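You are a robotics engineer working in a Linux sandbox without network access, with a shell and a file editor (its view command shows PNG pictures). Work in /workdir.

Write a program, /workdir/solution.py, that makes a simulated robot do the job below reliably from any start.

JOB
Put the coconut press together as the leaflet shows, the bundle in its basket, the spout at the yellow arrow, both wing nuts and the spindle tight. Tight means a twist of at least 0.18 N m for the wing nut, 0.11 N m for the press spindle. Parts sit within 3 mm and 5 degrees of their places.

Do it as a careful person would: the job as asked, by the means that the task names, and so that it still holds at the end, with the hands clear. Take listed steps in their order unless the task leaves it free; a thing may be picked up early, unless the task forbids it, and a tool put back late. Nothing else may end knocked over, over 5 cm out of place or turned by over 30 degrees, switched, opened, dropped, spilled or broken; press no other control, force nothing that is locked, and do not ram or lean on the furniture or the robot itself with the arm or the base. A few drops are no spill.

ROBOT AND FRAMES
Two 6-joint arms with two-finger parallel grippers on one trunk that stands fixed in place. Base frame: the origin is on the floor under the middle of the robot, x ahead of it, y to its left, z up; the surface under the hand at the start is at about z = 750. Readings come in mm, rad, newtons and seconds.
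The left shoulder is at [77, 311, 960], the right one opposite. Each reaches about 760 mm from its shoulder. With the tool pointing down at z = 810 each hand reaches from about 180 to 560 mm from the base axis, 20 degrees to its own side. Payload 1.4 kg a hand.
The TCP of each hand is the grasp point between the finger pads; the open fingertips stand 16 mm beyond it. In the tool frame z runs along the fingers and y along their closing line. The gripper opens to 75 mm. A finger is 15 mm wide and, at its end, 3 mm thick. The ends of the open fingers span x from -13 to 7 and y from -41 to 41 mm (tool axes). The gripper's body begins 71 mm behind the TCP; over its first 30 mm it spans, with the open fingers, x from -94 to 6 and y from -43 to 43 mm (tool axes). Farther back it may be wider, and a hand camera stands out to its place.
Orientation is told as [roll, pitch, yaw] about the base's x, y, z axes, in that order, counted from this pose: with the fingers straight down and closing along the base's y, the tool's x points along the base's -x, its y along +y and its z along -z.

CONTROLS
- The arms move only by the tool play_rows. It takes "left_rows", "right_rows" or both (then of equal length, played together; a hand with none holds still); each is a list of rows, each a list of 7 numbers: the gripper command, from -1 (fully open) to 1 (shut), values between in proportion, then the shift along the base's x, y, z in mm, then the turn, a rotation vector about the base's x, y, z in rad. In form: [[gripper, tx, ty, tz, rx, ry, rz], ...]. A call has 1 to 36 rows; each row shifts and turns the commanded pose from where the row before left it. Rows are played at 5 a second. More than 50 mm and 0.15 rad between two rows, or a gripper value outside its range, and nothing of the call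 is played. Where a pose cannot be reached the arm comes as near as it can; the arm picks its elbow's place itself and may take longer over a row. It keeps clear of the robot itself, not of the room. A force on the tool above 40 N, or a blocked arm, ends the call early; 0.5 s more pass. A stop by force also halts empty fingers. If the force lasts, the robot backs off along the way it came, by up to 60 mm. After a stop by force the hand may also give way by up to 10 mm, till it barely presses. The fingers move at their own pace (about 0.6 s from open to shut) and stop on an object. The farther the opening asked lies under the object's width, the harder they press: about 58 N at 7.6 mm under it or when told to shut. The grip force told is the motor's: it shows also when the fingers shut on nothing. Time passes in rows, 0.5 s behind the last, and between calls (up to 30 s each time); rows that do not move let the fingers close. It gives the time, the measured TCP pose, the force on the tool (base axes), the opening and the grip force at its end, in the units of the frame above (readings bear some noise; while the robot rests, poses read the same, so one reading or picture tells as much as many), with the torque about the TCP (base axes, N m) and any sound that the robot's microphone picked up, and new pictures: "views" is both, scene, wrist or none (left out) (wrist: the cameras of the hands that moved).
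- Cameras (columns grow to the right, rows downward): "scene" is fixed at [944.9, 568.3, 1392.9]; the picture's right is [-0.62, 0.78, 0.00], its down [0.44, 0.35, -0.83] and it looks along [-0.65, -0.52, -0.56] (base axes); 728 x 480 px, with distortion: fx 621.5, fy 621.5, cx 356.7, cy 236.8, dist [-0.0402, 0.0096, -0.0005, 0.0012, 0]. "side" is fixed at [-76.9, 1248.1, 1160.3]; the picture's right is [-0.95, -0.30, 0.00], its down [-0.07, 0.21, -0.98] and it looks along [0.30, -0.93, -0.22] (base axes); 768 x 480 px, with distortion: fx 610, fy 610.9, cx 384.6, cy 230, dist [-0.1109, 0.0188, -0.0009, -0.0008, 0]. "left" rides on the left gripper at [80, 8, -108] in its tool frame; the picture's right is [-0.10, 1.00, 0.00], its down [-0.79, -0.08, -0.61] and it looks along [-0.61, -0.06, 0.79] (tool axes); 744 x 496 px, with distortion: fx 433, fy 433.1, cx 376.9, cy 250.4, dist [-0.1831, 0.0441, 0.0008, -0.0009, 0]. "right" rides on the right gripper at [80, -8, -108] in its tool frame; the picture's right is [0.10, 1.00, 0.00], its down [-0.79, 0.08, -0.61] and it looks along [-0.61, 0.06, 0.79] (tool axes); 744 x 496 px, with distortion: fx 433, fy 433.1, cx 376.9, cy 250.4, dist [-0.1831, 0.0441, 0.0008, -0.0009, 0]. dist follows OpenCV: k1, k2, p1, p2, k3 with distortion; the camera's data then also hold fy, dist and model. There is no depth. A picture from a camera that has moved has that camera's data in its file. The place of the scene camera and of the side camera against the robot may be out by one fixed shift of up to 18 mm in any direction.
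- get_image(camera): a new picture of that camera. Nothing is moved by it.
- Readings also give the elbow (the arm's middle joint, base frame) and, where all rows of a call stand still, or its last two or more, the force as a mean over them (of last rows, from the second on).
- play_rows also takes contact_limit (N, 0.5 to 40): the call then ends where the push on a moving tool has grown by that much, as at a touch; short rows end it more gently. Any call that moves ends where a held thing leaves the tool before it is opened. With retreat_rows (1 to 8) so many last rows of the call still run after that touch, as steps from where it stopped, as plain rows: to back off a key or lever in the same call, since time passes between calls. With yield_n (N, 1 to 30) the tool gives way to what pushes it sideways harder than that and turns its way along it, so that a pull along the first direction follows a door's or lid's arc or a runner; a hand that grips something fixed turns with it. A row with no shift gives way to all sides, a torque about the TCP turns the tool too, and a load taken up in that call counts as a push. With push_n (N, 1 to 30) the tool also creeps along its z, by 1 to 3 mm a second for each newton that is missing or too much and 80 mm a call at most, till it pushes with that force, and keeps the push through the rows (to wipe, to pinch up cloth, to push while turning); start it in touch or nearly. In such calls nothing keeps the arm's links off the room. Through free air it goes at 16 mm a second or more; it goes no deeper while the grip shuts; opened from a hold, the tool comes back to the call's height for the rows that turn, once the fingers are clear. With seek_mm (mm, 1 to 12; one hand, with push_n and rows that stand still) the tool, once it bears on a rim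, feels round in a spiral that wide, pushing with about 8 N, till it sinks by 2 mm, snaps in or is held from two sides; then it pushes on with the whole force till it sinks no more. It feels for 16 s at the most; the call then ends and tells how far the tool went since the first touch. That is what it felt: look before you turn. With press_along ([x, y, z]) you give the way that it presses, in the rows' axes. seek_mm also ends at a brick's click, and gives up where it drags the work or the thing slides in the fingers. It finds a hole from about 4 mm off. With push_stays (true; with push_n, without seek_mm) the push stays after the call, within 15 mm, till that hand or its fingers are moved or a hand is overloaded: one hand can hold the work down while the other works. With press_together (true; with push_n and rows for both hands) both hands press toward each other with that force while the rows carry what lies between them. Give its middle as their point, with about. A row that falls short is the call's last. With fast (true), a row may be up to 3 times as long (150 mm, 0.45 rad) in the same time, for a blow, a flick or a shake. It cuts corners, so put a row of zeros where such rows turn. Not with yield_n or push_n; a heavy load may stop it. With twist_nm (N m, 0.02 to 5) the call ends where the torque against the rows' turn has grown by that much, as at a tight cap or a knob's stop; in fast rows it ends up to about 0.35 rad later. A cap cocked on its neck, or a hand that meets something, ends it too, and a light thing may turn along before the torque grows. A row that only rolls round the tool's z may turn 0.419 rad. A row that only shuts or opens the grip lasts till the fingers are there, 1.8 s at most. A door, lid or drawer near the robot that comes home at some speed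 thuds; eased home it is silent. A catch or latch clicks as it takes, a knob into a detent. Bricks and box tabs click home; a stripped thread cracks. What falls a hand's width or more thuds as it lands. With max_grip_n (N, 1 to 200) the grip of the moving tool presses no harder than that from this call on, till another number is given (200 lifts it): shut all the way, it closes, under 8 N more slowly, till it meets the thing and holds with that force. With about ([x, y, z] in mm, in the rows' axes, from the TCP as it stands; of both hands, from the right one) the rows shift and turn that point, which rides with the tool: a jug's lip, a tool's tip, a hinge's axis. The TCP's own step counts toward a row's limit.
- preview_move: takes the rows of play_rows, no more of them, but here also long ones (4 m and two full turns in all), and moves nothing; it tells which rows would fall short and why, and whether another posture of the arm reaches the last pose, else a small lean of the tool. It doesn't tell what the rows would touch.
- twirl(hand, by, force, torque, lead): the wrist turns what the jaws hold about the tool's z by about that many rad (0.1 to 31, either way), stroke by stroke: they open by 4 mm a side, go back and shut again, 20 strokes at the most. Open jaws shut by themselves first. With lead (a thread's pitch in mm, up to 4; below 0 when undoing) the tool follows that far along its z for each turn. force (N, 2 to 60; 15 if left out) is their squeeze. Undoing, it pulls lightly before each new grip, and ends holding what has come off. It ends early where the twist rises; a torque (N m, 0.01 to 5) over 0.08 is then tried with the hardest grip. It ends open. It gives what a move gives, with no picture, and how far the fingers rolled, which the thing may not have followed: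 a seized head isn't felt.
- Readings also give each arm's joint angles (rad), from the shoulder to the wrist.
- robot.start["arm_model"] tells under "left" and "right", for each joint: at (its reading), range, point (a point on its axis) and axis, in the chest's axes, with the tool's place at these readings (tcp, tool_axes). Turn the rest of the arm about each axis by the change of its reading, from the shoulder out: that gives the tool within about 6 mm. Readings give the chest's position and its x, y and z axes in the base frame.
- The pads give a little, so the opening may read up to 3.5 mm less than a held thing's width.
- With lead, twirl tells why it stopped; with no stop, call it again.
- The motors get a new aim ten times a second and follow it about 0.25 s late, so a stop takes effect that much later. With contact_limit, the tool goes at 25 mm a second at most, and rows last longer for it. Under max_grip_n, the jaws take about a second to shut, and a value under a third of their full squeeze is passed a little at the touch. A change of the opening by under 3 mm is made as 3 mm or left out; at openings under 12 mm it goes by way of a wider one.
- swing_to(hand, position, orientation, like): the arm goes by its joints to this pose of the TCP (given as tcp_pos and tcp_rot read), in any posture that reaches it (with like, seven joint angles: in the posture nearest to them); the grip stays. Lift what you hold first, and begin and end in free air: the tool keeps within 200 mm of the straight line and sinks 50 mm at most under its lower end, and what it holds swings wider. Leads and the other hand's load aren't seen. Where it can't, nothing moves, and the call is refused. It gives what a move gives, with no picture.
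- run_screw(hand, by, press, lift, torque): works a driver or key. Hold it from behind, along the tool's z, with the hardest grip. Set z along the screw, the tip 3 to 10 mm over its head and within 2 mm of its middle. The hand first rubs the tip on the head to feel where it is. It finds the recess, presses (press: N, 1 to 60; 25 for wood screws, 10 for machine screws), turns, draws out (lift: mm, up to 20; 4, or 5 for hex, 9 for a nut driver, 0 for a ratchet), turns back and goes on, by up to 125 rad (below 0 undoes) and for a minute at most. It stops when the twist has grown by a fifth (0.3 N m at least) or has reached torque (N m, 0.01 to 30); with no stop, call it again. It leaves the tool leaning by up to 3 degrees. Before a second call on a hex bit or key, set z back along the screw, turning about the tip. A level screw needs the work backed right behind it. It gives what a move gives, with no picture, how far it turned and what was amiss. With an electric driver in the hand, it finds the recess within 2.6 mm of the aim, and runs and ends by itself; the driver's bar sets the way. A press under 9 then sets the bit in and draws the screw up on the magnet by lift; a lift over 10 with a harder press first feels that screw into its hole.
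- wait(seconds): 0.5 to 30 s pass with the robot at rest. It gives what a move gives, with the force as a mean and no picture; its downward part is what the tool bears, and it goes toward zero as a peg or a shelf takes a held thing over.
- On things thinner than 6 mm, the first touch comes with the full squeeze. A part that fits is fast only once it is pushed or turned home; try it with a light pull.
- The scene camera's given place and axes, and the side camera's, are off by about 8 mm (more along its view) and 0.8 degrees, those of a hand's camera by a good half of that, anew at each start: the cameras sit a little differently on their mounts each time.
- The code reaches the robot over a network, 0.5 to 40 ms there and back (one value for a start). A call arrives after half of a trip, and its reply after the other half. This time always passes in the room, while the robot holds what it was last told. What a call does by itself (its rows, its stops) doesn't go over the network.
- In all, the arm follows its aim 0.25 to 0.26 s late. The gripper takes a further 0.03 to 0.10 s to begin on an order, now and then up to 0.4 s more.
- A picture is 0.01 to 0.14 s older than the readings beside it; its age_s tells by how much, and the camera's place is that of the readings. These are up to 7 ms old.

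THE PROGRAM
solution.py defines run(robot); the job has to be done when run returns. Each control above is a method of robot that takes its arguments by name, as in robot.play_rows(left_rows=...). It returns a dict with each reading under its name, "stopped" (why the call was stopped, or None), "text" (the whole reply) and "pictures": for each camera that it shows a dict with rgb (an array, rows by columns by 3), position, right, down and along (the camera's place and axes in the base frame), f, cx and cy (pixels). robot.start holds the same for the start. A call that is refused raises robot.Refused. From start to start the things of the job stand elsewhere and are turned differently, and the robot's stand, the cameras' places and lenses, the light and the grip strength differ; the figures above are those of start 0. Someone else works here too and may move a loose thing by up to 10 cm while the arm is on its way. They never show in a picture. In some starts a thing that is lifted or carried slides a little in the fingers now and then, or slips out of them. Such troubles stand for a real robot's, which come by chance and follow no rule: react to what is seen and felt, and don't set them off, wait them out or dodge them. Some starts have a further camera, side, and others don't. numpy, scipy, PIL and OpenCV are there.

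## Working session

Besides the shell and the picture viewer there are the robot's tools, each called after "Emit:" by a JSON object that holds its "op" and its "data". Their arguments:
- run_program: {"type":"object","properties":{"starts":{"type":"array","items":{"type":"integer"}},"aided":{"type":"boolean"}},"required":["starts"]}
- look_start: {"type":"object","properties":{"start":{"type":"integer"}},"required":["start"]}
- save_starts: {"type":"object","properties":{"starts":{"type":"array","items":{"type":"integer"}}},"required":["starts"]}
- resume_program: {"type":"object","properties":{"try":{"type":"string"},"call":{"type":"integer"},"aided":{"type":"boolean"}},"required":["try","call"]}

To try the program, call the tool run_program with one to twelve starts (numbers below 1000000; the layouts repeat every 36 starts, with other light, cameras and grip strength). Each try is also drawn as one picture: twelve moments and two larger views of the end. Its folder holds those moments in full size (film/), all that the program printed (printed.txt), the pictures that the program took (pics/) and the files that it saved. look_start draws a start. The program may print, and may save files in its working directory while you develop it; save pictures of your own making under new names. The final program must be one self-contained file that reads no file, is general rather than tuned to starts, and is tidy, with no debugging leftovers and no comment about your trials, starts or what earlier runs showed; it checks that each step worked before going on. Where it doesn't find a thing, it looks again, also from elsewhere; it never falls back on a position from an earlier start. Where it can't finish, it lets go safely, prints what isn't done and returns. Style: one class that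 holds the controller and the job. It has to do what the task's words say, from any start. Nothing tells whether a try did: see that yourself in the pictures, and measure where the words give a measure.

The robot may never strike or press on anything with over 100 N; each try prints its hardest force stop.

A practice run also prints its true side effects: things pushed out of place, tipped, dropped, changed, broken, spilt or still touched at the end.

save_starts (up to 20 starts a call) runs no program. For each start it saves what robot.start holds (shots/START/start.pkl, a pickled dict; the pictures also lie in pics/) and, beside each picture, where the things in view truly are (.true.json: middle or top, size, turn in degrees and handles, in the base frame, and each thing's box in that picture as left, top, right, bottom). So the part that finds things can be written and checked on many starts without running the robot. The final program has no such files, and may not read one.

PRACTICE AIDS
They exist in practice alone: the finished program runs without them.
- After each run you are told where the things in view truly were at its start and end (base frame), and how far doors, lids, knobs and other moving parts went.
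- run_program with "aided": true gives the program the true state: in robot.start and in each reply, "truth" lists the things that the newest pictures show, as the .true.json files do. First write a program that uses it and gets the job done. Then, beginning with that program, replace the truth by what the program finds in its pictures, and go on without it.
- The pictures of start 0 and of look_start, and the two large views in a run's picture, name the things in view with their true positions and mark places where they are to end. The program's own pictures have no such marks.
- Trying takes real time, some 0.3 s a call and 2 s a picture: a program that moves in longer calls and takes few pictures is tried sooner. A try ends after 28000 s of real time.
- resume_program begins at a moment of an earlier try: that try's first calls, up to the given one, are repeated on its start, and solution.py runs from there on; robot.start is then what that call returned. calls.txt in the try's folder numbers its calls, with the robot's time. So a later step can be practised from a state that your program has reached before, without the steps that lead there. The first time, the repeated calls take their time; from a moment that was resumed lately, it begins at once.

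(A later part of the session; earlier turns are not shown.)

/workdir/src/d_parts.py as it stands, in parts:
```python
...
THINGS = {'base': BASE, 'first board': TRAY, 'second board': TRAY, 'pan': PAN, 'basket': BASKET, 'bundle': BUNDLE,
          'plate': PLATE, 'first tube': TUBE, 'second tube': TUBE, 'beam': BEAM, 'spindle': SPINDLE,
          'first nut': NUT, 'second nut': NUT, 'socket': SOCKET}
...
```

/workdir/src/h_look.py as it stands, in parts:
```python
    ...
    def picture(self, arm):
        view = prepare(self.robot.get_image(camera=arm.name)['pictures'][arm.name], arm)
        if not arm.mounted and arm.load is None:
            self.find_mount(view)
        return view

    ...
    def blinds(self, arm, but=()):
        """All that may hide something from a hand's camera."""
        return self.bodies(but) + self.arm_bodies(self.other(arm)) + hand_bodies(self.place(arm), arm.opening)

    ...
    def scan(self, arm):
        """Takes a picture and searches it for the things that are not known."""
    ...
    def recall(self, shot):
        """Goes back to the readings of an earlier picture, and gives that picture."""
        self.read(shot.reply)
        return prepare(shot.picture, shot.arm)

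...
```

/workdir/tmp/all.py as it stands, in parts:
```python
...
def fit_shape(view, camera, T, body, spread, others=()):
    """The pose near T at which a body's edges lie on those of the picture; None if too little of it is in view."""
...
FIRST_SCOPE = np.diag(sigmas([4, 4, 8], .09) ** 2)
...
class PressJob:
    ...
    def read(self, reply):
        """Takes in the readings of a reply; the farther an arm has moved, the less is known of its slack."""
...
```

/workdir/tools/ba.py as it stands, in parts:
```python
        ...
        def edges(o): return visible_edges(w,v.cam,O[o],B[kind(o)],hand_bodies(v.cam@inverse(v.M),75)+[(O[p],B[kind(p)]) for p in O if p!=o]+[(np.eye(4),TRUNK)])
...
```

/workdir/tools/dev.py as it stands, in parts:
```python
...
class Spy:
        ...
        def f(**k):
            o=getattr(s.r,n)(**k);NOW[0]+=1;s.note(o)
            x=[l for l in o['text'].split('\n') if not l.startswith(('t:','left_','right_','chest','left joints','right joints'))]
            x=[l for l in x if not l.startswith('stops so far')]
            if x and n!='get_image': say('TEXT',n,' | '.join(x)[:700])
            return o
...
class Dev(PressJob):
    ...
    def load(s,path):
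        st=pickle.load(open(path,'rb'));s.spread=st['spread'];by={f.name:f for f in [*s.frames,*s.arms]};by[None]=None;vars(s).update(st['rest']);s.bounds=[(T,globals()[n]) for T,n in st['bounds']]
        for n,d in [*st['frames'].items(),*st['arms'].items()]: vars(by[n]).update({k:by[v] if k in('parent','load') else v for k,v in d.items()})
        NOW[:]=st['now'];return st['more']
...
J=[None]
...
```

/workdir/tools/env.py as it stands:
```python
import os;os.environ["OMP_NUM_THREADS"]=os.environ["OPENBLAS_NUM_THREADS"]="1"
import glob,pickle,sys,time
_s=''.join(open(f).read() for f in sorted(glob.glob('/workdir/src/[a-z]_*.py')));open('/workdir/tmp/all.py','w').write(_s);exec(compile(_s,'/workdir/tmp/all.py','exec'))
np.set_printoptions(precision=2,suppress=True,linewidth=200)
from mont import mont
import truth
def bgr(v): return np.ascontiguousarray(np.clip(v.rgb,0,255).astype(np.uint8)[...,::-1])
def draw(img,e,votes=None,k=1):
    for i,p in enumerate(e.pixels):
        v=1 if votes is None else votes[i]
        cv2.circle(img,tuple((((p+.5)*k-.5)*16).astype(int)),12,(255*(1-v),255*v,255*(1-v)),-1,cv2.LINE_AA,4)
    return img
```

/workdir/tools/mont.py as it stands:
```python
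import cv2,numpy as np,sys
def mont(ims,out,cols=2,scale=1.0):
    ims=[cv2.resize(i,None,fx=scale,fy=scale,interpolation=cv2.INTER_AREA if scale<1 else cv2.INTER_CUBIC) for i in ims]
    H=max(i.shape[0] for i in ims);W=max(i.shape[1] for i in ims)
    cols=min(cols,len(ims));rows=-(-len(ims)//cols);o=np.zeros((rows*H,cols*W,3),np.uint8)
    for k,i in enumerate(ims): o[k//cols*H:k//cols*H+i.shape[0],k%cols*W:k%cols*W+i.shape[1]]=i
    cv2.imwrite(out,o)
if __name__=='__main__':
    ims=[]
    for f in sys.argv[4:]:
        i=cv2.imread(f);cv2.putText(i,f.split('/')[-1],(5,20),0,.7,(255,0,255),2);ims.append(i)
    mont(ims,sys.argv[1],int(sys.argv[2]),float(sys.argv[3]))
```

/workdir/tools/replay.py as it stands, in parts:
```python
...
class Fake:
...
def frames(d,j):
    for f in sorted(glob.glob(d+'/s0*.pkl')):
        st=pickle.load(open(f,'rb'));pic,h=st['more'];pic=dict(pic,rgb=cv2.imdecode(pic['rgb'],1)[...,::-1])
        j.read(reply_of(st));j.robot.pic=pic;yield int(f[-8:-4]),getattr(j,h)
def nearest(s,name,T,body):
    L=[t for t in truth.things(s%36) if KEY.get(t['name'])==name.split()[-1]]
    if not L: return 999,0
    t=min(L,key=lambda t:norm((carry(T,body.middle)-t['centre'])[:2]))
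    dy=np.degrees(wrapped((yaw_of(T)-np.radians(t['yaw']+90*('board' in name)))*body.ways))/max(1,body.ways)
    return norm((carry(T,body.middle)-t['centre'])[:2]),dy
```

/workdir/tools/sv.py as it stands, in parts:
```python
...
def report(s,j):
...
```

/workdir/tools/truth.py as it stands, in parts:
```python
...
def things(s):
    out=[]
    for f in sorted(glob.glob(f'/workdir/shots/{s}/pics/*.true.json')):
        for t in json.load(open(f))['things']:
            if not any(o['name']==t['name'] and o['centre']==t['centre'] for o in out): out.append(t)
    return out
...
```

Emit:
{"op": "run_program", "data": {"starts": [12,13,14,15,16,17,18,19,20,21,22,23], "aided": true}}

```text
start 12: the program ran to its end; ended at 171 s after 68 calls; force stops 0; side effects: none; picture: runs/024_start12/film.png
truly, at the start (base frame, mm): press base middle [298.0, -60.0, 830.0], turned -136.0 degrees; spouted drip pan middle [426.0, 250.0, 770.0], turned -153.0 degrees; punched press basket middle [279.0, 206.0, 795.0], turned -83.0 degrees; grated coconut bundle middle [234.0, 367.0, 784.0], turned -89.0 degrees; pressing plate middle [361.0, 364.0, 783.0], turned -83.0 degrees; spacer tube middle [423.0, -288.0, 815.0], turned -93.0 degrees; spacer tube middle [420.0, -348.0, 815.0], turned -93.0 degrees; cross beam middle [281.0, -250.0, 770.0], turned -15.0 degrees; wing nut middle [206.0, -351.0, 770.0], turned -122.0 degrees; wing nut middle [232.0, -506.0, 766.0], turned 76.0 degrees; press spindle middle [411.0, -385.0, 769.0], turned -91.0 degrees; coconut press parts board middle [329.0, -367.0, 769.0], turned -93.0 degrees; coconut press parts board middle [356.0, 280.0, 754.0], turned -83.0 degrees; coconut press leaflet middle [644.0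, -126.0, 883.0], turned -97.0 degrees
truly, at the end (base frame, mm): press base middle [298.0, -60.0, 830.0], turned -136.0 degrees; spouted drip pan middle [426.0, 250.0, 770.0], turned -153.0 degrees; punched press basket middle [279.0, 206.0, 795.0], turned -83.0 degrees; grated coconut bundle middle [234.0, 367.0, 784.0], turned -89.0 degrees; pressing plate middle [361.0, 364.0, 783.0], turned -83.0 degrees; spacer tube middle [423.0, -288.0, 815.0], turned -93.0 degrees; spacer tube middle [420.0, -348.0, 815.0], turned -93.0 degrees; cross beam middle [281.0, -250.0, 770.0], turned -15.0 degrees; wing nut middle [206.0, -351.0, 770.0], turned -122.0 degrees; wing nut middle [232.0, -506.0, 766.0], turned 76.0 degrees; press spindle middle [411.0, -385.0, 769.0], turned -91.0 degrees; coconut press parts board middle [329.0, -367.0, 769.0], turned -93.0 degrees; coconut press parts board middle [356.0, 280.0, 754.0], turned -83.0 degrees

start 13: the program ran to its end; ended at 160 s after 58 calls; force stops 0; side effects: none; picture: runs/024_start13/film.png
truly, at the start (base frame, mm): press base middle [441.0, 58.0, 830.0], turned -37.0 degrees; spouted drip pan middle [436.0, 320.0, 770.0], turned -159.0 degrees; punched press basket middle [222.0, 237.0, 793.0], turned -164.0 degrees; grated coconut bundle middle [234.0, 434.0, 784.0], turned -171.0 degrees; pressing plate middle [384.0, 440.0, 783.0], turned -89.0 degrees; spacer tube middle [470.0, -167.0, 815.0], turned -95.0 degrees; spacer tube middle [465.0, -226.0, 815.0], turned -95.0 degrees; cross beam middle [358.0, -242.0, 770.0], turned -95.0 degrees; wing nut middle [247.0, -196.0, 770.0], turned -47.0 degrees; wing nut middle [268.0, -353.0, 770.0], turned 29.0 degrees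; press spindle middle [525.0, -383.0, 766.0], turned -155.0 degrees; coconut press parts board middle [373.0, -243.0, 769.0], turned -95.0 degrees; coconut press parts board middle [370.0, 357.0, 754.0], turned -89.0 degrees; coconut press leaflet middle [697.0, 0.0, 883.0], turned -86.0 degrees
truly, at the end (base frame, mm): press base middle [441.0, 58.0, 830.0], turned -37.0 degrees; spouted drip pan middle [436.0, 320.0, 770.0], turned -159.0 degrees; punched press basket middle [222.0, 237.0, 793.0], turned -164.0 degrees; grated coconut bundle middle [234.0, 434.0, 784.0], turned -171.0 degrees; pressing plate middle [384.0, 440.0, 783.0], turned -89.0 degrees; spacer tube middle [470.0, -167.0, 815.0], turned -95.0 degrees; spacer tube middle [465.0, -226.0, 815.0], turned -95.0 degrees; cross beam middle [358.0, -242.0, 770.0], turned -95.0 degrees; wing nut middle [247.0, -196.0, 770.0], turned -47.0 degrees; wing nut middle [268.0, -353.0, 770.0], turned 29.0 degrees; press spindle middle [525.0, -383.0, 766.0], turned -155.0 degrees; coconut press parts board middle [373.0, -243.0, 769.0], turned -95.0 degrees; coconut press parts board middle [370.0, 357.0, 754.0], turned -89.0 degrees; coconut press leaflet middle [697.0, 0.0, 883.0], turned -86.0 degrees

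start 14: the program ran to its end; ended at 91 s after 30 calls; force stops 0; side effects: none; picture: runs/024_start14/film.png
truly, at the start (base frame, mm): press base middle [358.0, 46.0, 830.0], turned -36.0 degrees; spouted drip pan middle [436.0, 305.0, 770.0], turned -17.0 degrees; punched press basket middle [239.0, 259.0, 795.0], turned -89.0 degrees; grated coconut bundle middle [276.0, 480.0, 784.0], turned 121.0 degrees; pressing plate middle [405.0, 474.0, 783.0], turned 100.0 degrees; spacer tube middle [456.0, -197.0, 815.0], turned -87.0 degrees; spacer tube middle [459.0, -256.0, 815.0], turned -87.0 degrees; cross beam middle [356.0, -287.0, 770.0], turned -87.0 degrees; wing nut middle [414.0, -309.0, 770.0], turned -21.0 degrees; wing nut middle [258.0, -395.0, 770.0], turned 88.0 degrees; press spindle middle [517.0, -373.0, 768.0], turned -14.0 degrees; coconut press parts board middle [371.0, -286.0, 769.0], turned -87.0 degrees; coconut press parts board middle [363.0, 346.0, 754.0], turned -90.0 degrees; coconut press leaflet middle [695.0, 35.0, 883.0], turned -92.0 degrees
truly, at the end (base frame, mm): press base middle [358.0, 46.0, 830.0], turned -36.0 degrees; spouted drip pan middle [436.0, 305.0, 770.0], turned -17.0 degrees; punched press basket middle [239.0, 259.0, 795.0], turned -89.0 degrees; grated coconut bundle middle [276.0, 480.0, 784.0], turned 121.0 degrees; pressing plate middle [405.0, 474.0, 783.0], turned 100.0 degrees; spacer tube middle [456.0, -197.0, 815.0], turned -87.0 degrees; spacer tube middle [459.0, -256.0, 815.0], turned -87.0 degrees; cross beam middle [356.0, -287.0, 770.0], turned -87.0 degrees; wing nut middle [414.0, -309.0, 770.0], turned -21.0 degrees; wing nut middle [258.0, -395.0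, 770.0], turned 88.0 degrees; press spindle middle [517.0, -373.0, 768.0], turned -14.0 degrees; coconut press parts board middle [371.0, -286.0, 769.0], turned -87.0 degrees; coconut press parts board middle [363.0, 346.0, 754.0], turned -90.0 degrees

start 15: the program ran to its end; ended at 86 s after 28 calls; force stops 0; side effects: none; picture: runs/024_start15/film.png
truly, at the start (base frame, mm): press base middle [444.0, 123.0, 830.0], turned -5.0 degrees; spouted drip pan middle [572.0, 325.0, 770.0], turned -164.0 degrees; punched press basket middle [389.0, 376.0, 795.0], turned 54.0 degrees; grated coconut bundle middle [387.0, 524.0, 781.0], turned -122.0 degrees; pressing plate middle [530.0, 448.0, 783.0], turned -94.0 degrees; spacer tube middle [541.0, -80.0, 815.0], turned -92.0 degrees; spacer tube middle [538.0, -140.0, 815.0], turned -92.0 degrees; cross beam middle [432.0, -161.0, 770.0], turned -92.0 degrees; wing nut middle [313.0, -126.0, 770.0], turned 75.0 degrees; wing nut middle [377.0, -159.0, 770.0], turned 51.0 degrees; press spindle middle [554.0, -290.0, 768.0], turned 9.0 degrees; coconut press parts board middle [509.0, 367.0, 754.0], turned -94.0 degrees; coconut press parts board middle [447.0, -161.0, 769.0], turned -92.0 degrees
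truly, at the end (base frame, mm): press base middle [444.0, 123.0, 830.0], turned -5.0 degrees; spouted drip pan middle [572.0, 325.0, 770.0], turned -164.0 degrees; punched press basket middle [389.0, 376.0, 795.0], turned 54.0 degrees; grated coconut bundle middle [387.0, 524.0, 781.0], turned -122.0 degrees; pressing plate middle [530.0, 448.0, 783.0], turned -94.0 degrees; spacer tube middle [541.0, -80.0, 815.0], turned -92.0 degrees; spacer tube middle [538.0, -140.0, 815.0], turned -92.0 degrees; cross beam middle [432.0, -161.0, 770.0], turned -92.0 degrees; wing nut middle [313.0, -126.0, 770.0], turned 75.0 degrees; wing nut middle [377.0, -159.0, 770.0], turned 51.0 degrees; press spindle middle [554.0, -290.0, 768.0], turned 9.0 degrees; coconut press parts board middle [509.0, 367.0, 754.0], turned -94.0 degrees; coconut press parts board middle [447.0, -161.0, 769.0], turned -92.0 degrees

start 16: the program ran to its end; ended at 237 s after 99 calls; force stops 0; side effects: none; picture: runs/024_start16/film.png
truly, at the start (base frame, mm): press base middle [402.0, -311.0, 830.0], turned 141.0 degrees; spouted drip pan middle [629.0, -136.0, 770.0], turned 155.0 degrees; punched press basket middle [455.0, -59.0, 795.0], turned -117.0 degrees; grated coconut bundle middle [576.0, 146.0, 781.0], turned 6.0 degrees; pressing plate middle [726.0, 28.0, 782.0], turned -38.0 degrees; spacer tube middle [312.0, -469.0, 815.0], turned -133.0 degrees; spacer tube middle [271.0, -512.0, 815.0], turned -133.0 degrees; cross beam middle [120.0, -608.0, 767.0], turned -42.0 degrees; wing nut middle [202.0, -505.0, 770.0], turned -84.0 degrees; press spindle middle [202.0, -578.0, 799.0], turned -43.0 degrees; coconut press parts board middle [188.0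, -468.0, 769.0], turned -133.0 degrees; coconut press leaflet middle [562.0, -548.0, 883.0], turned -141.0 degrees
truly, at the end (base frame, mm): press base middle [402.0, -311.0, 830.0], turned 141.0 degrees; spouted drip pan middle [629.0, -136.0, 770.0], turned 155.0 degrees; punched press basket middle [455.0, -59.0, 795.0], turned -117.0 degrees; grated coconut bundle middle [576.0, 146.0, 781.0], turned 6.0 degrees; pressing plate middle [726.0, 28.0, 782.0], turned -38.0 degrees; spacer tube middle [312.0, -469.0, 815.0], turned -133.0 degrees; spacer tube middle [271.0, -512.0, 815.0], turned -133.0 degrees; cross beam middle [120.0, -608.0, 767.0], turned -42.0 degrees; wing nut middle [202.0, -505.0, 770.0], turned -84.0 degrees; wing nut middle [14.0, -476.0, 770.0], turned -71.0 degrees; press spindle middle [202.0, -578.0, 799.0], turned -43.0 degrees; coconut press parts board middle [188.0, -468.0, 769.0], turned -133.0 degrees

start 17: the program ran to its end; ended at 90 s after 30 calls; force stops 0; side effects: none; picture: runs/024_start17/film.png
truly, at the start (base frame, mm): press base middle [326.0, 103.0, 830.0], turned -74.0 degrees; spouted drip pan middle [515.0, 291.0, 770.0], turned 180.0 degrees; punched press basket middle [236.0, 320.0, 795.0], turned -107.0 degrees; grated coconut bundle middle [275.0, 493.0, 784.0], turned -156.0 degrees; pressing plate middle [431.0, 465.0, 783.0], turned -84.0 degrees; spacer tube middle [476.0, -106.0, 815.0], turned -94.0 degrees; spacer tube middle [472.0, -166.0, 815.0], turned -94.0 degrees; cross beam middle [407.0, -281.0, 770.0], turned 85.0 degrees; wing nut middle [328.0, -179.0, 770.0], turned 60.0 degrees; wing nut middle [297.0, -275.0, 770.0], turned 26.0 degrees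; press spindle middle [529.0, -213.0, 767.0], turned -85.0 degrees; coconut press parts board middle [380.0, -184.0, 769.0], turned -94.0 degrees; coconut press parts board middle [375.0, 387.0, 754.0], turned -90.0 degrees; coconut press leaflet middle [702.0, 84.0, 883.0], turned -90.0 degrees
truly, at the end (base frame, mm): press base middle [326.0, 103.0, 830.0], turned -74.0 degrees; spouted drip pan middle [515.0, 291.0, 770.0], turned 180.0 degrees; punched press basket middle [236.0, 320.0, 795.0], turned -107.0 degrees; grated coconut bundle middle [275.0, 493.0, 784.0], turned -156.0 degrees; pressing plate middle [431.0, 465.0, 783.0], turned -84.0 degrees; spacer tube middle [476.0, -106.0, 815.0], turned -94.0 degrees; spacer tube middle [472.0, -166.0, 815.0], turned -94.0 degrees; cross beam middle [407.0, -281.0, 770.0], turned 85.0 degrees; wing nut middle [328.0, -179.0, 770.0], turned 60.0 degrees; wing nut middle [297.0, -275.0, 770.0], turned 26.0 degrees; press spindle middle [529.0, -213.0, 767.0], turned -85.0 degrees; coconut press parts board middle [380.0, -184.0, 769.0], turned -94.0 degrees; coconut press parts board middle [375.0, 387.0, 754.0], turned -90.0 degrees

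start 18: the program ran to its end; ended at 86 s after 28 calls; force stops 0; side effects: none; picture: runs/024_start18/film.png
truly, at the start (base frame, mm): press base middle [465.0, 44.0, 830.0], turned 0.0 degrees; spouted drip pan middle [587.0, 244.0, 770.0], turned 0.0 degrees; punched press basket middle [368.0, 271.0, 795.0], turned 66.0 degrees; grated coconut bundle middle [320.0, 441.0, 781.0], turned 27.0 degrees; pressing plate middle [505.0, 456.0, 783.0], turned -96.0 degrees; spacer tube middle [582.0, -221.0, 815.0], turned -94.0 degrees; spacer tube middle [577.0, -281.0, 815.0], turned -94.0 degrees; cross beam middle [441.0, -230.0, 770.0], turned 176.0 degrees; wing nut middle [372.0, -174.0, 770.0], turned 23.0 degrees; wing nut middle [412.0, -362.0, 770.0], turned -132.0 degrees; press spindle middle [501.0, -395.0, 769.0], turned 72.0 degrees; coconut press parts board middle [482.0, 376.0, 754.0], turned -96.0 degrees; coconut press parts board middle [486.0, -299.0, 769.0], turned -94.0 degrees
truly, at the end (base frame, mm): press base middle [465.0, 44.0, 830.0], turned 0.0 degrees; spouted drip pan middle [587.0, 244.0, 770.0], turned 0.0 degrees; punched press basket middle [368.0, 271.0, 795.0], turned 66.0 degrees; grated coconut bundle middle [320.0, 441.0, 781.0], turned 27.0 degrees; pressing plate middle [505.0, 456.0, 783.0], turned -96.0 degrees; spacer tube middle [582.0, -221.0, 815.0], turned -94.0 degrees; spacer tube middle [577.0, -281.0, 815.0], turned -94.0 degrees; cross beam middle [441.0, -230.0, 770.0], turned 176.0 degrees; wing nut middle [372.0, -174.0, 770.0], turned 23.0 degrees; wing nut middle [412.0, -362.0, 770.0], turned -132.0 degrees; press spindle middle [501.0, -395.0, 769.0], turned 72.0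 degrees; coconut press parts board middle [482.0, 376.0, 754.0], turned -96.0 degrees; coconut press parts board middle [486.0, -299.0, 769.0], turned -94.0 degrees

start 19: the program ran to its end; ended at 86 s after 28 calls; force stops 0; side effects: none; picture: runs/024_start19/film.png
truly, at the start (base frame, mm): press base middle [541.0, -59.0, 830.0], turned -176.0 degrees; spouted drip pan middle [551.0, 248.0, 770.0], turned -154.0 degrees; punched press basket middle [356.0, 127.0, 793.0], turned -15.0 degrees; grated coconut bundle middle [365.0, 297.0, 784.0], turned -30.0 degrees; pressing plate middle [489.0, 362.0, 783.0], turned -84.0 degrees; spacer tube middle [577.0, -283.0, 815.0], turned -101.0 degrees; spacer tube middle [566.0, -342.0, 815.0], turned -101.0 degrees; cross beam middle [480.0, -494.0, 769.0], turned -178.0 degrees; wing nut middle [348.0, -255.0, 770.0], turned -8.0 degrees; wing nut middle [354.0, -392.0, 770.0], turned 101.0 degrees; press spindle middle [451.0, -390.0, 769.0], turned -19.0 degrees; coconut press parts board middle [473.0, -349.0, 769.0], turned -101.0 degrees; coconut press parts board middle [482.0, 279.0, 754.0], turned -84.0 degrees
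truly, at the end (base frame, mm): press base middle [541.0, -59.0, 830.0], turned -176.0 degrees; spouted drip pan middle [551.0, 248.0, 770.0], turned -154.0 degrees; punched press basket middle [356.0, 127.0, 793.0], turned -15.0 degrees; grated coconut bundle middle [365.0, 297.0, 784.0], turned -30.0 degrees; pressing plate middle [489.0, 362.0, 783.0], turned -84.0 degrees; spacer tube middle [577.0, -283.0, 815.0], turned -101.0 degrees; spacer tube middle [566.0, -342.0, 815.0], turned -101.0 degrees; cross beam middle [480.0, -494.0, 769.0], turned -178.0 degrees; wing nut middle [348.0, -255.0, 770.0], turned -8.0 degrees; wing nut middle [354.0, -392.0, 770.0], turned 101.0 degrees; press spindle middle [451.0, -390.0, 769.0], turned -19.0 degrees; coconut press parts board middle [473.0, -349.0, 769.0], turned -101.0 degrees; coconut press parts board middle [482.0, 279.0, 754.0], turned -84.0 degrees

start 20: the program ran to its end; ended at 84 s after 28 calls; force stops 0; side effects: none; picture: runs/024_start20/film.png
truly, at the start (base frame, mm): press base middle [475.0, 87.0, 830.0], turned -90.0 degrees; spouted drip pan middle [530.0, 292.0, 770.0], turned -88.0 degrees; punched press basket middle [285.0, 355.0, 795.0], turned -115.0 degrees; grated coconut bundle middle [324.0, 507.0, 784.0], turned 13.0 degrees; pressing plate middle [464.0, 523.0, 783.0], turned 20.0 degrees; spacer tube middle [521.0, -148.0, 815.0], turned -92.0 degrees; spacer tube middle [518.0, -208.0, 815.0], turned -92.0 degrees; cross beam middle [419.0, -155.0, 770.0], turned -87.0 degrees; wing nut middle [255.0, -137.0, 760.0], turned -105.0 degrees; wing nut middle [353.0, -306.0, 770.0], turned -135.0 degrees; press spindle middle [597.0, -263.0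, 761.0], turned -176.0 degrees; coconut press parts board middle [425.0, 403.0, 754.0], turned -87.0 degrees; coconut press parts board middle [428.0, -229.0, 769.0], turned -92.0 degrees
truly, at the end (base frame, mm): press base middle [475.0, 87.0, 830.0], turned -90.0 degrees; spouted drip pan middle [530.0, 292.0, 770.0], turned -88.0 degrees; punched press basket middle [285.0, 355.0, 795.0], turned -115.0 degrees; grated coconut bundle middle [324.0, 507.0, 784.0], turned 13.0 degrees; pressing plate middle [464.0, 523.0, 783.0], turned 20.0 degrees; spacer tube middle [521.0, -148.0, 815.0], turned -92.0 degrees; spacer tube middle [518.0, -208.0, 815.0], turned -92.0 degrees; cross beam middle [419.0, -155.0, 770.0], turned -87.0 degrees; wing nut middle [255.0, -137.0, 760.0], turned -105.0 degrees; wing nut middle [353.0, -306.0, 770.0], turned -135.0 degrees; press spindle middle [597.0, -263.0, 761.0], turned -176.0 degrees; coconut press parts board middle [425.0, 403.0, 754.0], turned -87.0 degrees; coconut press parts board middle [428.0, -229.0, 769.0], turned -92.0 degrees

start 21: the program ran to its end; ended at 149 s after 51 calls; force stops 0; side effects: none; picture: runs/024_start21/film.png
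truly, at the start (base frame, mm): press base middle [477.0, 37.0, 830.0], turned -11.0 degrees; spouted drip pan middle [541.0, 225.0, 770.0], turned -101.0 degrees; punched press basket middle [360.0, 208.0, 793.0], turned 73.0 degrees; grated coconut bundle middle [350.0, 380.0, 784.0], turned -133.0 degrees; pressing plate middle [575.0, 477.0, 782.0], turned -35.0 degrees; spacer tube middle [555.0, -190.0, 815.0], turned -90.0 degrees; spacer tube middle [554.0, -250.0, 815.0], turned -90.0 degrees; cross beam middle [509.0, -212.0, 770.0], turned 92.0 degrees; wing nut middle [350.0, -256.0, 770.0], turned -29.0 degrees; wing nut middle [354.0, -400.0, 770.0], turned -82.0 degrees; press spindle middle [599.0, -345.0, 769.0], turned -7.0 degrees; coconut press parts board middle [490.0, 335.0, 754.0], turned -93.0 degrees; coconut press parts board middle [464.0, -275.0, 769.0], turned -90.0 degrees
truly, at the end (base frame, mm): press base middle [477.0, 37.0, 830.0], turned -11.0 degrees; spouted drip pan middle [541.0, 225.0, 770.0], turned -101.0 degrees; punched press basket middle [360.0, 208.0, 793.0], turned 73.0 degrees; grated coconut bundle middle [350.0, 380.0, 784.0], turned -133.0 degrees; pressing plate middle [575.0, 477.0, 782.0], turned -35.0 degrees; spacer tube middle [555.0, -190.0, 815.0], turned -90.0 degrees; spacer tube middle [554.0, -250.0, 815.0], turned -90.0 degrees; cross beam middle [509.0, -212.0, 770.0], turned 92.0 degrees; wing nut middle [350.0, -256.0, 770.0], turned -29.0 degrees; wing nut middle [354.0, -400.0, 770.0], turned -82.0 degrees; press spindle middle [599.0, -345.0, 769.0], turned -7.0 degrees; coconut press parts board middle [464.0, -275.0, 769.0], turned -90.0 degrees; coconut press parts board middle [490.0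, 335.0, 754.0], turned -93.0 degrees; coconut press leaflet middle [792.0, -38.0, 883.0], turned -97.0 degrees

start 22: the program ran to its end; ended at 88 s after 28 calls; force stops 0; side effects: none; picture: runs/024_start22/film.png
truly, at the start (base frame, mm): press base middle [474.0, -164.0, 830.0], turned 11.0 degrees; spouted drip pan middle [578.0, 60.0, 770.0], turned -73.0 degrees; punched press basket middle [391.0, 101.0, 795.0], turned -101.0 degrees; grated coconut bundle middle [366.0, 285.0, 784.0], turned 170.0 degrees; pressing plate middle [595.0, 243.0, 783.0], turned -8.0 degrees; spacer tube middle [556.0, -350.0, 815.0], turned -88.0 degrees; spacer tube middle [558.0, -410.0, 815.0], turned -88.0 degrees; cross beam middle [488.0, -447.0, 770.0], turned -90.0 degrees; wing nut middle [362.0, -360.0, 770.0], turned -178.0 degrees; wing nut middle [413.0, -462.0, 770.0], turned -89.0 degrees; press spindle middle [650.0, -467.0, 764.0], turned -130.0 degrees; coconut press parts board middle [469.0, -438.0, 769.0], turned -88.0 degrees; coconut press parts board middle [486.0, 148.0, 754.0], turned -101.0 degrees
truly, at the end (base frame, mm): press base middle [474.0, -164.0, 830.0], turned 11.0 degrees; spouted drip pan middle [578.0, 60.0, 770.0], turned -73.0 degrees; punched press basket middle [391.0, 101.0, 795.0], turned -101.0 degrees; grated coconut bundle middle [366.0, 285.0, 784.0], turned 170.0 degrees; pressing plate middle [595.0, 243.0, 783.0], turned -8.0 degrees; spacer tube middle [556.0, -350.0, 815.0], turned -88.0 degrees; spacer tube middle [558.0, -410.0, 815.0], turned -88.0 degrees; cross beam middle [488.0, -447.0, 770.0], turned -90.0 degrees; wing nut middle [362.0, -360.0, 770.0], turned -178.0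 degrees; wing nut middle [413.0, -462.0, 770.0], turned -89.0 degrees; press spindle middle [650.0, -467.0, 764.0], turned -130.0 degrees; coconut press parts board middle [469.0, -438.0, 769.0], turned -88.0 degrees; coconut press parts board middle [486.0, 148.0, 754.0], turned -101.0 degrees

start 23: the program ran to its end; ended at 144 s after 51 calls; force stops 0; side effects: none; picture: runs/024_start23/film.png
truly, at the start (base frame, mm): press base middle [537.0, 10.0, 830.0], turned 176.0 degrees; spouted drip pan middle [517.0, 232.0, 770.0], turned -163.0 degrees; punched press basket middle [340.0, 264.0, 795.0], turned -68.0 degrees; grated coconut bundle middle [361.0, 454.0, 784.0], turned 135.0 degrees; pressing plate middle [486.0, 465.0, 782.0], turned 54.0 degrees; spacer tube middle [565.0, -177.0, 815.0], turned -90.0 degrees; spacer tube middle [565.0, -237.0, 815.0], turned -90.0 degrees; cross beam middle [395.0, -400.0, 770.0], turned 7.0 degrees; wing nut middle [361.0, -114.0, 765.0], turned -120.0 degrees; wing nut middle [348.0, -259.0, 770.0], turned -141.0 degrees; press spindle middle [559.0, -360.0, 769.0], turned 68.0 degrees; coconut press parts board middle [476.0, 322.0, 754.0], turned -93.0 degrees; coconut press parts board middle [475.0, -262.0, 769.0], turned -90.0 degrees
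truly, at the end (base frame, mm): press base middle [537.0, 10.0, 830.0], turned 176.0 degrees; spouted drip pan middle [517.0, 232.0, 770.0], turned -163.0 degrees; punched press basket middle [340.0, 264.0, 795.0], turned -68.0 degrees; grated coconut bundle middle [361.0, 454.0, 784.0], turned 135.0 degrees; pressing plate middle [486.0, 465.0, 782.0], turned 54.0 degrees; spacer tube middle [565.0, -177.0, 815.0], turned -90.0 degrees; spacer tube middle [565.0, -237.0, 815.0], turned -90.0 degrees; cross beam middle [395.0, -400.0, 770.0], turned 7.0 degrees; wing nut middle [361.0, -114.0, 765.0], turned -120.0 degrees; wing nut middle [348.0, -259.0, 770.0], turned -141.0 degrees; press spindle middle [559.0, -360.0, 769.0], turned 68.0 degrees; coconut press parts board middle [475.0, -262.0, 769.0], turned -90.0 degrees; coconut press parts board middle [476.0, 322.0, 754.0], turned -93.0 degrees; coconut press leaflet middle [768.0, -56.0, 883.0], turned -90.0 degrees
```

```bash
cd /workdir/tools; cat > rep.py <<'E'
from replay import *
from sv import report
for d in sys.argv[1:]:
    s=int(d.split('start')[1]);j=Dev(Fake(s))
    try: j.load(d+'/belief.pkl');print(s,report(s,j));os.system('cp %s/belief.pkl /workdir/tmp/belief%d.pkl'%(d,s))
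    except FileNotFoundError: print(s,'none',open(d+'/log.txt').read()[-200:])
E
python3 rep.py /workdir/runs/024_start{12..23} | cut -c1-400; for s in 12 13 21 23 16; do echo == $s; grep -E "TEXT|NEW|lose|no free|scan" ../runs/024_start$s/log.txt | awk '$1>28' | cut -c1-120 | head -14; done
```

```text
12  | pan d1 y3 c0.7
13  | second board d5 y-1 c0.8 | spindle d8 y-2 c0.9
14 
15  | basket d12 y0 c1.0 | bundle d11 y0 c1.0
16  | second board d386 y81 c1.0 | plate d670 y0 c0.7 | spindle d8 y-0 c0.7 | second nut d191 y13 c1.0 | socket d353 y0 c0.2
17 
18  | socket MISSING
19  | second board d32 y90 c1.0
20 
21 
22  | socket MISSING
23 
== 12
  34  100.2 scan right => 3 cpu0.7
  37  107.1 scan left => 0 cpu0.6
  40  113.8 scan right => 0 cpu0.6
  43  121.5 scan left => 0 cpu0.6
  45  124.2 scan left => 0 cpu0.6
  48  130.0 scan right => 0 cpu0.6
  51  135.1 scan left => 0 cpu0.5
  53  137.8 scan left => 0 cpu0.5
  56  145.2 scan right => 0 cpu0.5
  59  152.9 scan left => 0 cpu0.5
  61  155.7 scan left => 0 cpu0.5
  63  160.3 scan left => 0 cpu0.5
  66  167.9 scan right => 1 cpu0.6
  66  167.9   NEW r second nut True m0.62 w59 t0.56 [-1.3 -4.0 -6.4 2.4 5.0 -2.4] -> [ 230.8 -502.7  757.1] y-104.6 l37.
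== 13
  30   88.3 scan left => 17 cpu4.1
  30   88.3   NEW l pan True m0.64 w194 t0.53 [0.7 -0.5 -0.7 -1.4 -0.4 0.9] -> [445.7 305.2 755.3] y-158.2 l1.5
  30   88.3   NEW l basket True m0.58 w148 t0.00 [4.3 -0.1 2.3 0.9 -4.2 0.0] -> [224.9 232.6 757.8] y-68.3 l4.3
  30   88.3   NEW l bundle True m0.44 w151 t0.88 [-1.2 1.5 5.8 0.6 0.5 0.0] -> [235.8 434.7 756.4] y-79.8 l0.7
  30   88.3   NEW l plate True m0.56 w171 t0.00 [-3.7 1.0 8.8 0.6 3.6 0.0] -> [386.3 439.4 763.2] y59.2 l3.7
  33  100.5 scan right => 11 cpu2.3
  33  100.5   NEW r first tube True m0.77 w66 t0.00 [0.5 1.9 -5.6 -1.4 0.5 -0.0] -> [ 463.9 -231.5  752.5] y11.7 l1.4
  33  100.5   NEW r beam True m0.71 w237 t0.49 [0.9 -1.6 3.5 -1.3 -1.4 0.0] -> [ 357.2 -250.6  758.8] y-95.3 l2.1
  33  100.5   NEW r spindle True m0.52 w127 t0.76 [-0.8 -0.4 0.4 5.0 -5.7 -1.0] -> [ 540.3 -427.   764. ] y-155.6 l84.3
  35  105.4 scan right => 8 cpu1.8
  35  105.4   NEW r second tube True m0.88 w60 t0.00 [0.7 0.9 -2.5 -0.3 0.2 -0.0] -> [ 469.9 -169.8  754.1] y-42.3 l0.3
  35  105.4   NEW r first nut True m0.77 w62 t0.68 [-1.0 0.2 -2.2 -1.1 -0.6 0.3] -> [ 242.9 -198.1  754.4] y133.0 l1.2
  38  115.9 scan left => 5 cpu1.3
  41  124.3 scan left => 1 cpu1.2
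== 21
  30   87.6 scan left => 19 cpu3.8
  30   87.6   NEW l bundle True m0.44 w132 t0.75 [-1.6 0.3 3.4 -1.0 0.5 0.0] -> [349.2 376.6 756.3] y-46.9 l1.0
  30   87.6   NEW l plate True m0.65 w118 t0.00 [4.1 -3.2 -2.3 -8.5 1.3 -0.0] -> [575.9 471.2 753.9] y42.6 l8.5
  33   99.0 scan right => 22 cpu3.1
  33   99.0   NEW l basket True m0.68 w80 t0.00 [-0.1 9.7 1.7 7.9 -0.1 -0.0] -> [355.4 215.2 757.8] y-77.3 l8.0
  33   99.0   NEW r first tube True m0.96 w30 t0.00 [-0.5 -0.7 -2.8 -1.2 1.0 0.0] -> [ 553.4 -258.   756.2] y-42.6 l2.7
  33   99.0   NEW r spindle True m0.65 w120 t0.70 [-0.7 -0.7 2.6 0.4 -0.2 -0.2] -> [ 605.1 -311.6  765.8] y-7.0 l86.4
  33   99.0   NEW r first nut True m0.73 w55 t0.47 [-0.2 -1.2 -1.9 -3.9 0.2 0.7] -> [ 353.8 -404.7  755. ] y99.2 l4.9
  33   99.0   NEW r second nut True m0.64 w52 t0.48 [0.3 0.3 -1.2 -1.4 -1.3 -0.6] -> [ 351.2 -258.6  755.5] y-29.1 l2.1
  36  111.3 scan left => 5 cpu1.6
  36  111.3   NEW l pan True m0.65 w230 t0.29 [0.2 -0.2 5.6 7.9 4.7 -5.0] -> [551.2 219.1 759.8] y-109.0 l9.1
  39  120.3 scan right => 9 cpu1.7
  39  120.3   NEW r second tube True m0.90 w63 t0.00 [1.6 -0.5 -2.3 0.3 0.5 -0.0] -> [ 562.5 -195.2  753.7] y-110.6 l0.1
  39  120.3   NEW r beam True m0.81 w194 t0.75 [-2.2 -0.0 4.0 0.1 -0.3 -0.8] -> [ 510.2 -214.8  759.4] y91.7 l0.2
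== 23
  30   89.1 scan left => 18 cpu3.7
  30   89.1   NEW l basket True m0.82 w88 t0.00 [0.5 -2.2 -1.4 -1.3 0.2 -0.0] -> [340.1 258.4 754.8] y-114.3 l1.3
  30   89.1   NEW l bundle True m0.67 w112 t0.62 [3.1 1.2 -4.3 1.2 -1.3 0.0] -> [364.7 455.8 755.6] y-143.8 l1.7
  30   89.1   NEW l plate True m0.65 w139 t0.00 [1.1 -2.5 -1.2 -9.3 1.2 -0.0] -> [489.2 460.7 755.3] y-47.1 l9.3
  33  100.5 scan right => 14 cpu2.5
  33  100.5   NEW r beam True m0.84 w247 t0.76 [-0.1 3.8 4.0 11.3 0.5 -0.1] -> [ 393.7 -401.   759.4] y-173.0 l12.9
  33  100.5   NEW r spindle True m0.52 w126 t0.35 [0.8 0.4 -0.1 8.5 1.7 0.8] -> [ 520.9 -352.1  763.9] y69.2 l91.0
  33  100.5   NEW r first nut True m0.67 w62 t0.54 [-1.0 0.1 -1.3 -1.6 2.3 2.9] -> [ 345.4 -260.5  755.3] y-139.8 l3.1
  36  111.6 scan left => 0 cpu1.7
  36  111.6   NEW l pan True m0.57 w135 t0.41 [-1.5 -2.5 3.0 0.7 -0.0 0.2] -> [516.8 217.9 758. ] y-161.4 l0.7
  39  119.0 scan right => 7 cpu1.3
  39  119.0   NEW r first tube True m0.86 w78 t0.00 [1.3 1.5 -2.8 -0.8 1.0 0.0] -> [ 569.4 -231.8  753.4] y135.6 l1.3
  39  119.0   NEW r second tube True m0.88 w76 t0.00 [0.9 1.3 -2.4 -0.6 0.6 0.0] -> [ 568.5 -170.6  753.6] y-173.3 l1.0
  42  124.8 scan left => 5 cpu1.4
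== 16
  32   94.8 scan right => 2 cpu1.3
  35  107.7 scan right => 0 cpu1.4
  37  115.8 scan right => 0 cpu1.5
  40  123.7 scan left => 0 cpu1.5
  43  130.4 scan right => 4 cpu1.3
  43  130.4   NEW r beam True m0.67 w202 t0.55 [1.9 2.2 -0.7 10.8 -11.3 0.0] -> [ 118.8 -612.2  755.8] y-42.8 l15.7
  43  130.4   NEW r spindle True m0.60 w154 t0.74 [0.3 1.1 4.8 -1.5 0.5 0.0] -> [ 197.  -588.4  760.2] y136.1 l1.5
  49  139.9 scan right => 0 cpu0.8
  51  143.0 scan right => 2 cpu0.8
  53  145.6 scan right => 0 cpu0.8
  56  154.0 scan left => 0 cpu0.8
  59  161.0 scan right => 0 cpu0.9
  61  164.1 scan right => 0 cpu0.9
  61  164.1   NEW r socket True m0.56 w30 t0.00 [-3.3 4.4 6.9 3.1 -0.2 -0.0] -> [ 552.7 -504.7  758. ] y-178.8 l0.0
```

```bash
cd /workdir/tools; for s in 13 21 19; do echo == $s; grep -E "board" ../runs/024_start$s/log.txt | cut -c1-125 | grep -v "first board" | head -12; done; python3 - <<'E'
import glob,cv2
from mont import mont
mont([cv2.imread(f) for f in sorted(glob.glob('/workdir/runs/024_start13/v00*.jpg'))[:12]],'/workdir/tmp/a.png',4,.5)
E
```

```text
== 13
  51  143.1   NEW l second board True m0.54 w154 t0.00 [2.2 -1.3 4.1 0.0 0.1 1.0] -> [ 369.2 -258.   750. ] y-5.5 l0.0
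  56  156.5  see r second board True m0.39 w242 t0.00 [1.7 10.3 0.5 0.0 0.0 -0.3] -> [ 371.5 -248.8  750. ] y-5.7 l0.0
  58  159.7  see r second board True m0.49 w240 t0.00 [0.7 1.4 -0.0 -0.3 0.2 -0.2] -> [ 371.8 -248.4  750. ] y-5.7 l0.0
== 21
  44  134.0   NEW l second board True m0.57 w183 t0.00 [0.2 -0.1 0.2 -0.2 0.9 -0.3] -> [492.2 331.4 750. ] y-2.9 l0.0
  44  134.0  see l second board True m0.43 w146 t0.00 [-2.5 -0.6 -2.5 -0.2 0.3 -0.1] -> [490.4 331.6 750. ] y-2.9 l0.0
  46  137.1  see l second board True m0.58 w177 t0.00 [2.3 2.3 -1.9 -0.2 0.0 0.1] -> [491.6 333.3 750. ] y-2.9 l0.0
== 19
  28   85.6   NEW r second board True m0.84 w222 t0.00 [-0.5 1.1 7.5 0.3 -5.4 -0.2] -> [ 452.4 -372.9  750. ] y78.8 l0.0
  28   85.6  see l second board True m0.77 w74 t0.00 [0.3 3.0 -0.6 -0.1 -0.0 0.6] -> [ 452.3 -371.8  750. ] y79.1 l0.0
  28   85.6  see r second board False m0.30 w186 t0.00 [-1.4 3.4 2.8 0.3 0.1 -0.2] -> [ 452.3 -371.8  750. ] y79.1 l0.0
  28   85.6  see r second board False m0.21 w176 t0.00 [-3.2 1.2 3.0 -0.0 0.0 -0.2] -> [ 452.3 -371.8  750. ] y79.1 l0.0
  28   85.6  see r second board True m0.42 w222 t0.00 [-1.8 4.0 2.2 0.0 -0.2 -0.1] -> [ 451.6 -370.3  750. ] y79.0 l0.0
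  28   85.6  see r second board True m0.92 w178 t0.00 [-1.7 2.1 2.1 -0.7 0.1 -0.2] -> [ 451.4 -369.6  750. ] y79.0 l0.0
  28   85.6  see r second board True m0.92 w63 t0.00 [-0.7 1.1 0.7 -0.1 -0.4 0.1] -> [ 451.2 -369.4  750. ] y79.0 l0.0
```

View /workdir/tmp/a.png

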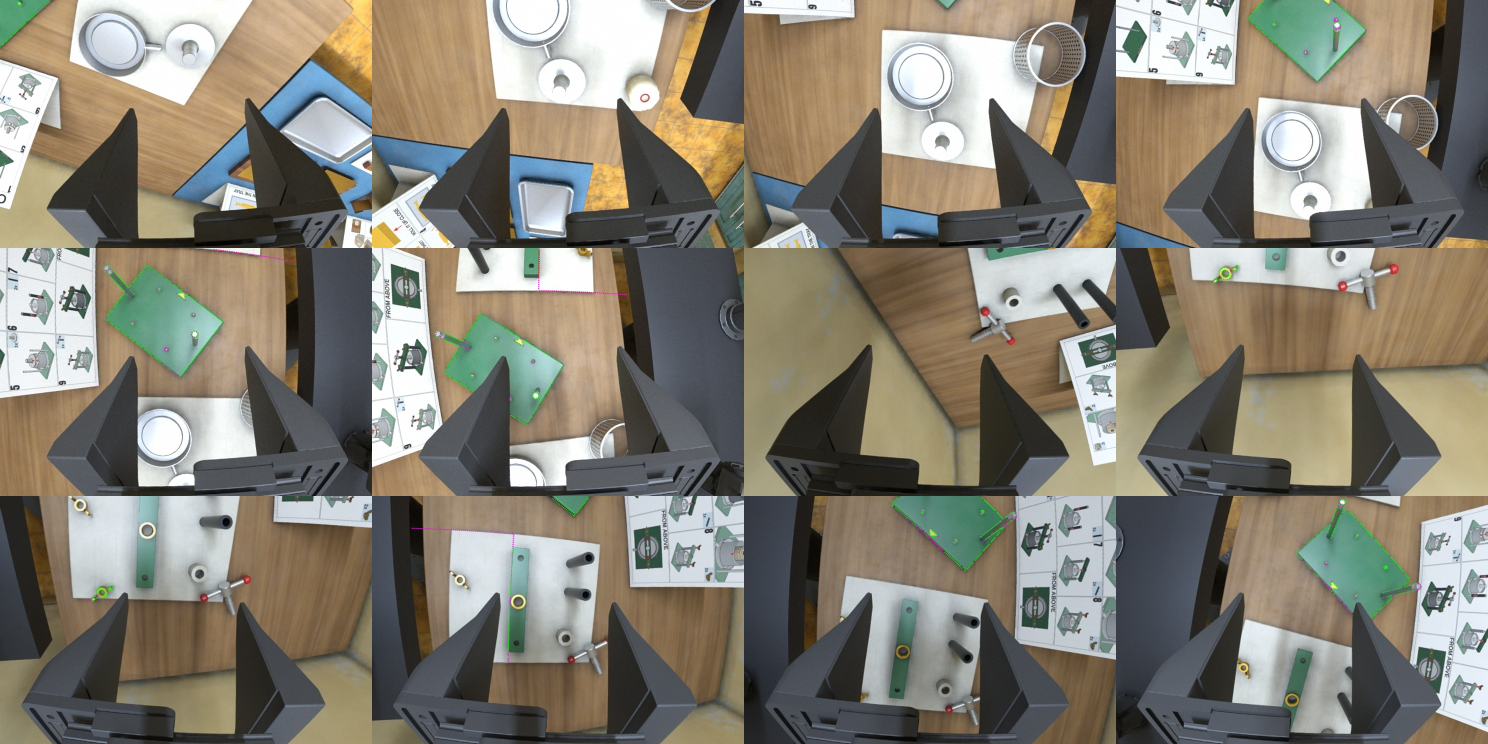

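```bash
cd /workdir/tools && cat > t.py <<'E'
from replay import *
for d,names in (('13',('first board',)),('19',('first board',)),('21',('first board',))):
    s=int(d);d='/workdir/runs/024_start'+d;j=J[0]=Dev(Fake(s));j.dump=lambda *a:0;S=[]
    j.things={k:v for k,v in j.things.items() if k in names}
    for n,arm in frames(d,j):
        if n<28: NOW[0]=n;S+=j.scan(arm)
    for name in names:
        b=THINGS[name];print(s,name)
        for o in sorted([o for o in S if o.shape is b],key=lambda o:-o.merit)[:12]:
            v=j.recall(o.shot);f=fit_shape(v,o.shot.camera,o.T,b,FIRST_SCOPE,j.blinds(v.arm))
            print('  ',o.shot.picture['n'],'%.2f'%o.merit,o.middle.round(),np.round(nearest(s,name,o.T,b)),f and 'm%.2f w%.0f s%.2f'%(f.match,f.edges.weight.sum(),f.surprise))
E
python3 t.py | head -70; grep "first board" ../runs/024_start13/log.txt | head -14 | cut -c1-130
```

```text
13 first board
   23 0.61 [732. -48. 755.] [409. -83.] m0.60 w188 s0.98
   23 0.58 [ 524. -246.  755.] [151.   0.] m0.41 w307 s1.21
   4 0.55 [549. 920. 755.] [591.  -4.] m0.81 w87 s3.31
   4 0.53 [555. 914. 755.] [587.  -9.] m0.79 w90 s3.89
   12 0.53 [277. -96. 755.] [175.  51.] m0.49 w185 s1.53
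   21 0.51 [ 179. -223.  755.] [195.   2.] m0.52 w147 s0.36
   21 0.51 [ 523. -244.  755.] [150.   1.] m0.42 w234 s0.93
   21 0.50 [761. -39. 755.] [438. -82.] m0.84 w62 s3.52
   21 0.50 [ 364. -235.  755.] [12.  1.] m0.45 w193 s0.61
   21 0.49 [ 503. -223.  755.] [132. -90.] m0.44 w231 s0.60
   10 0.47 [754.  50. 755.] [481.   2.] m0.43 w185 s1.94
   8 0.47 [719.  30. 755.] [441. -87.] m0.50 w118 s1.65
19 first board
   4 1.17 [482. 275. 755.] [4. 5.] m0.89 w243 s2.15
   8 1.01 [467. 266. 755.] [20.  3.] m0.92 w240 s2.41
   23 1.00 [ 462. -337.  755.] [16. -1.] m0.80 w220 s1.28
   8 1.00 [474. 266. 755.] [15.  2.] m0.92 w239 s2.02
   4 0.95 [508. 280. 755.] [26.  5.] m0.89 w244 s4.16
   21 0.92 [ 463. -335.  755.] [17. -0.] m0.76 w224 s1.20
   6 0.87 [479. 271. 755.] [9. 3.] m0.97 w150 s2.09
   14 0.87 [780. -61. 755.] [421. -78.] m0.83 w150 s0.77
   25 0.85 [ 438. -356.  755.] [36. 89.] m0.93 w178 s1.03
   12 0.85 [451. 280. 755.] [31.  3.] m0.80 w197 s1.83
   4 0.81 [504. 259. 755.] [ 30. -86.] m0.62 w257 s0.46
   14 0.79 [800. -40. 755.] [450.  -5.] m0.80 w144 s0.67
21 first board
   23 0.83 [ 820. -107.  755.] [393.  80.] m0.71 w186 s2.02
   23 0.69 [ 834. -129.  755.] [398.  -9.] m0.56 w166 s1.08
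   23 0.67 [ 833. -130.  755.] [396. -10.] m0.56 w166 s1.43
   25 0.65 [ 826. -135.  755.] [388.  -9.] m0.67 w172 s2.42
   21 0.62 [823. -99. 755.] [400.  84.] m0.68 w106 s2.20
   10 0.61 [830.  41. 755.] [449.  -1.] m0.61 w166 s1.19
   17 0.60 [ 458. -275.  755.] [ 6. -2.] m0.51 w172 s1.80
   12 0.59 [798.  32. 755.] [432.  89.] m0.60 w189 s2.92
   19 0.58 [ 464. -273.  755.] [ 2. -1.] m0.57 w151 s0.70
   12 0.57 [799.  29. 755.] [435.  88.] m0.60 w188 s3.41
   4 0.55 [548. 859. 755.] [527.   5.] m0.59 w123 s1.59
   6 0.55 [547. 860. 755.] [529.   8.] m0.79 w53 s1.13
  28   84.7   NEW r first board True m0.44 w127 t0.00 [-0.3 -0.8 -0.5 -0.6 0.6 0.4] -> [ 185.5 -231.2  750. ] y174.7 l0.0
  28   84.7  see l first board False m0.19 w37 t0.00 [-0.6 -2.9 -0.2 0.0 -0.0 -0.0] -> [ 185.5 -231.2  750. ] y174.7 l0.0
  28   84.7  see l first board False m0.35 w65 t0.00 [-2.2 -3.3 -1.1 0.0 0.1 -0.2] -> [ 185.5 -231.2  750. ] y174.7 l0.0
  43  127.9   NEW l first board True m0.44 w234 t0.00 [1.0 -0.2 0.6 0.5 0.5 0.0] -> [371.2 356.3 750. ] y-179.8 l0.0
  43  127.9  see l first board True m0.46 w173 t0.00 [-0.1 -0.5 1.7 0.1 0.2 0.0] -> [371.3 355.9 750. ] y-179.8 l0.0
  43  127.9  see l first board True m0.49 w184 t0.00 [0.3 -0.4 1.5 0.2 0.1 -0.1] -> [371.6 355.7 750. ] y-179.8 l0.0
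  45  131.1  see l first board True m0.41 w255 t0.00 [1.4 -0.8 1.6 0.1 -0.1 -0.0] -> [372.1 355.4 750. ] y-179.8 l0.0
  49  139.1  see l first board False m0.36 w255 t0.00 [-0.6 -0.5 -0.3 -0.2 0.1 0.2] -> [371.4 355.8 750. ] y-179.8 l0.0
  51  143.1  see l first board True m0.44 w197 t0.00 [-0.4 0.5 0.4 0.1 0.1 0.2] -> [371.4 355.6 750. ] y-179.8 l0.0
  53  146.4  see l first board True m0.43 w172 t0.00 [-0.2 0.1 0.6 0.1 0.0 0.2] -> [371.4 355.6 750. ] y-179.7 l0.0
```

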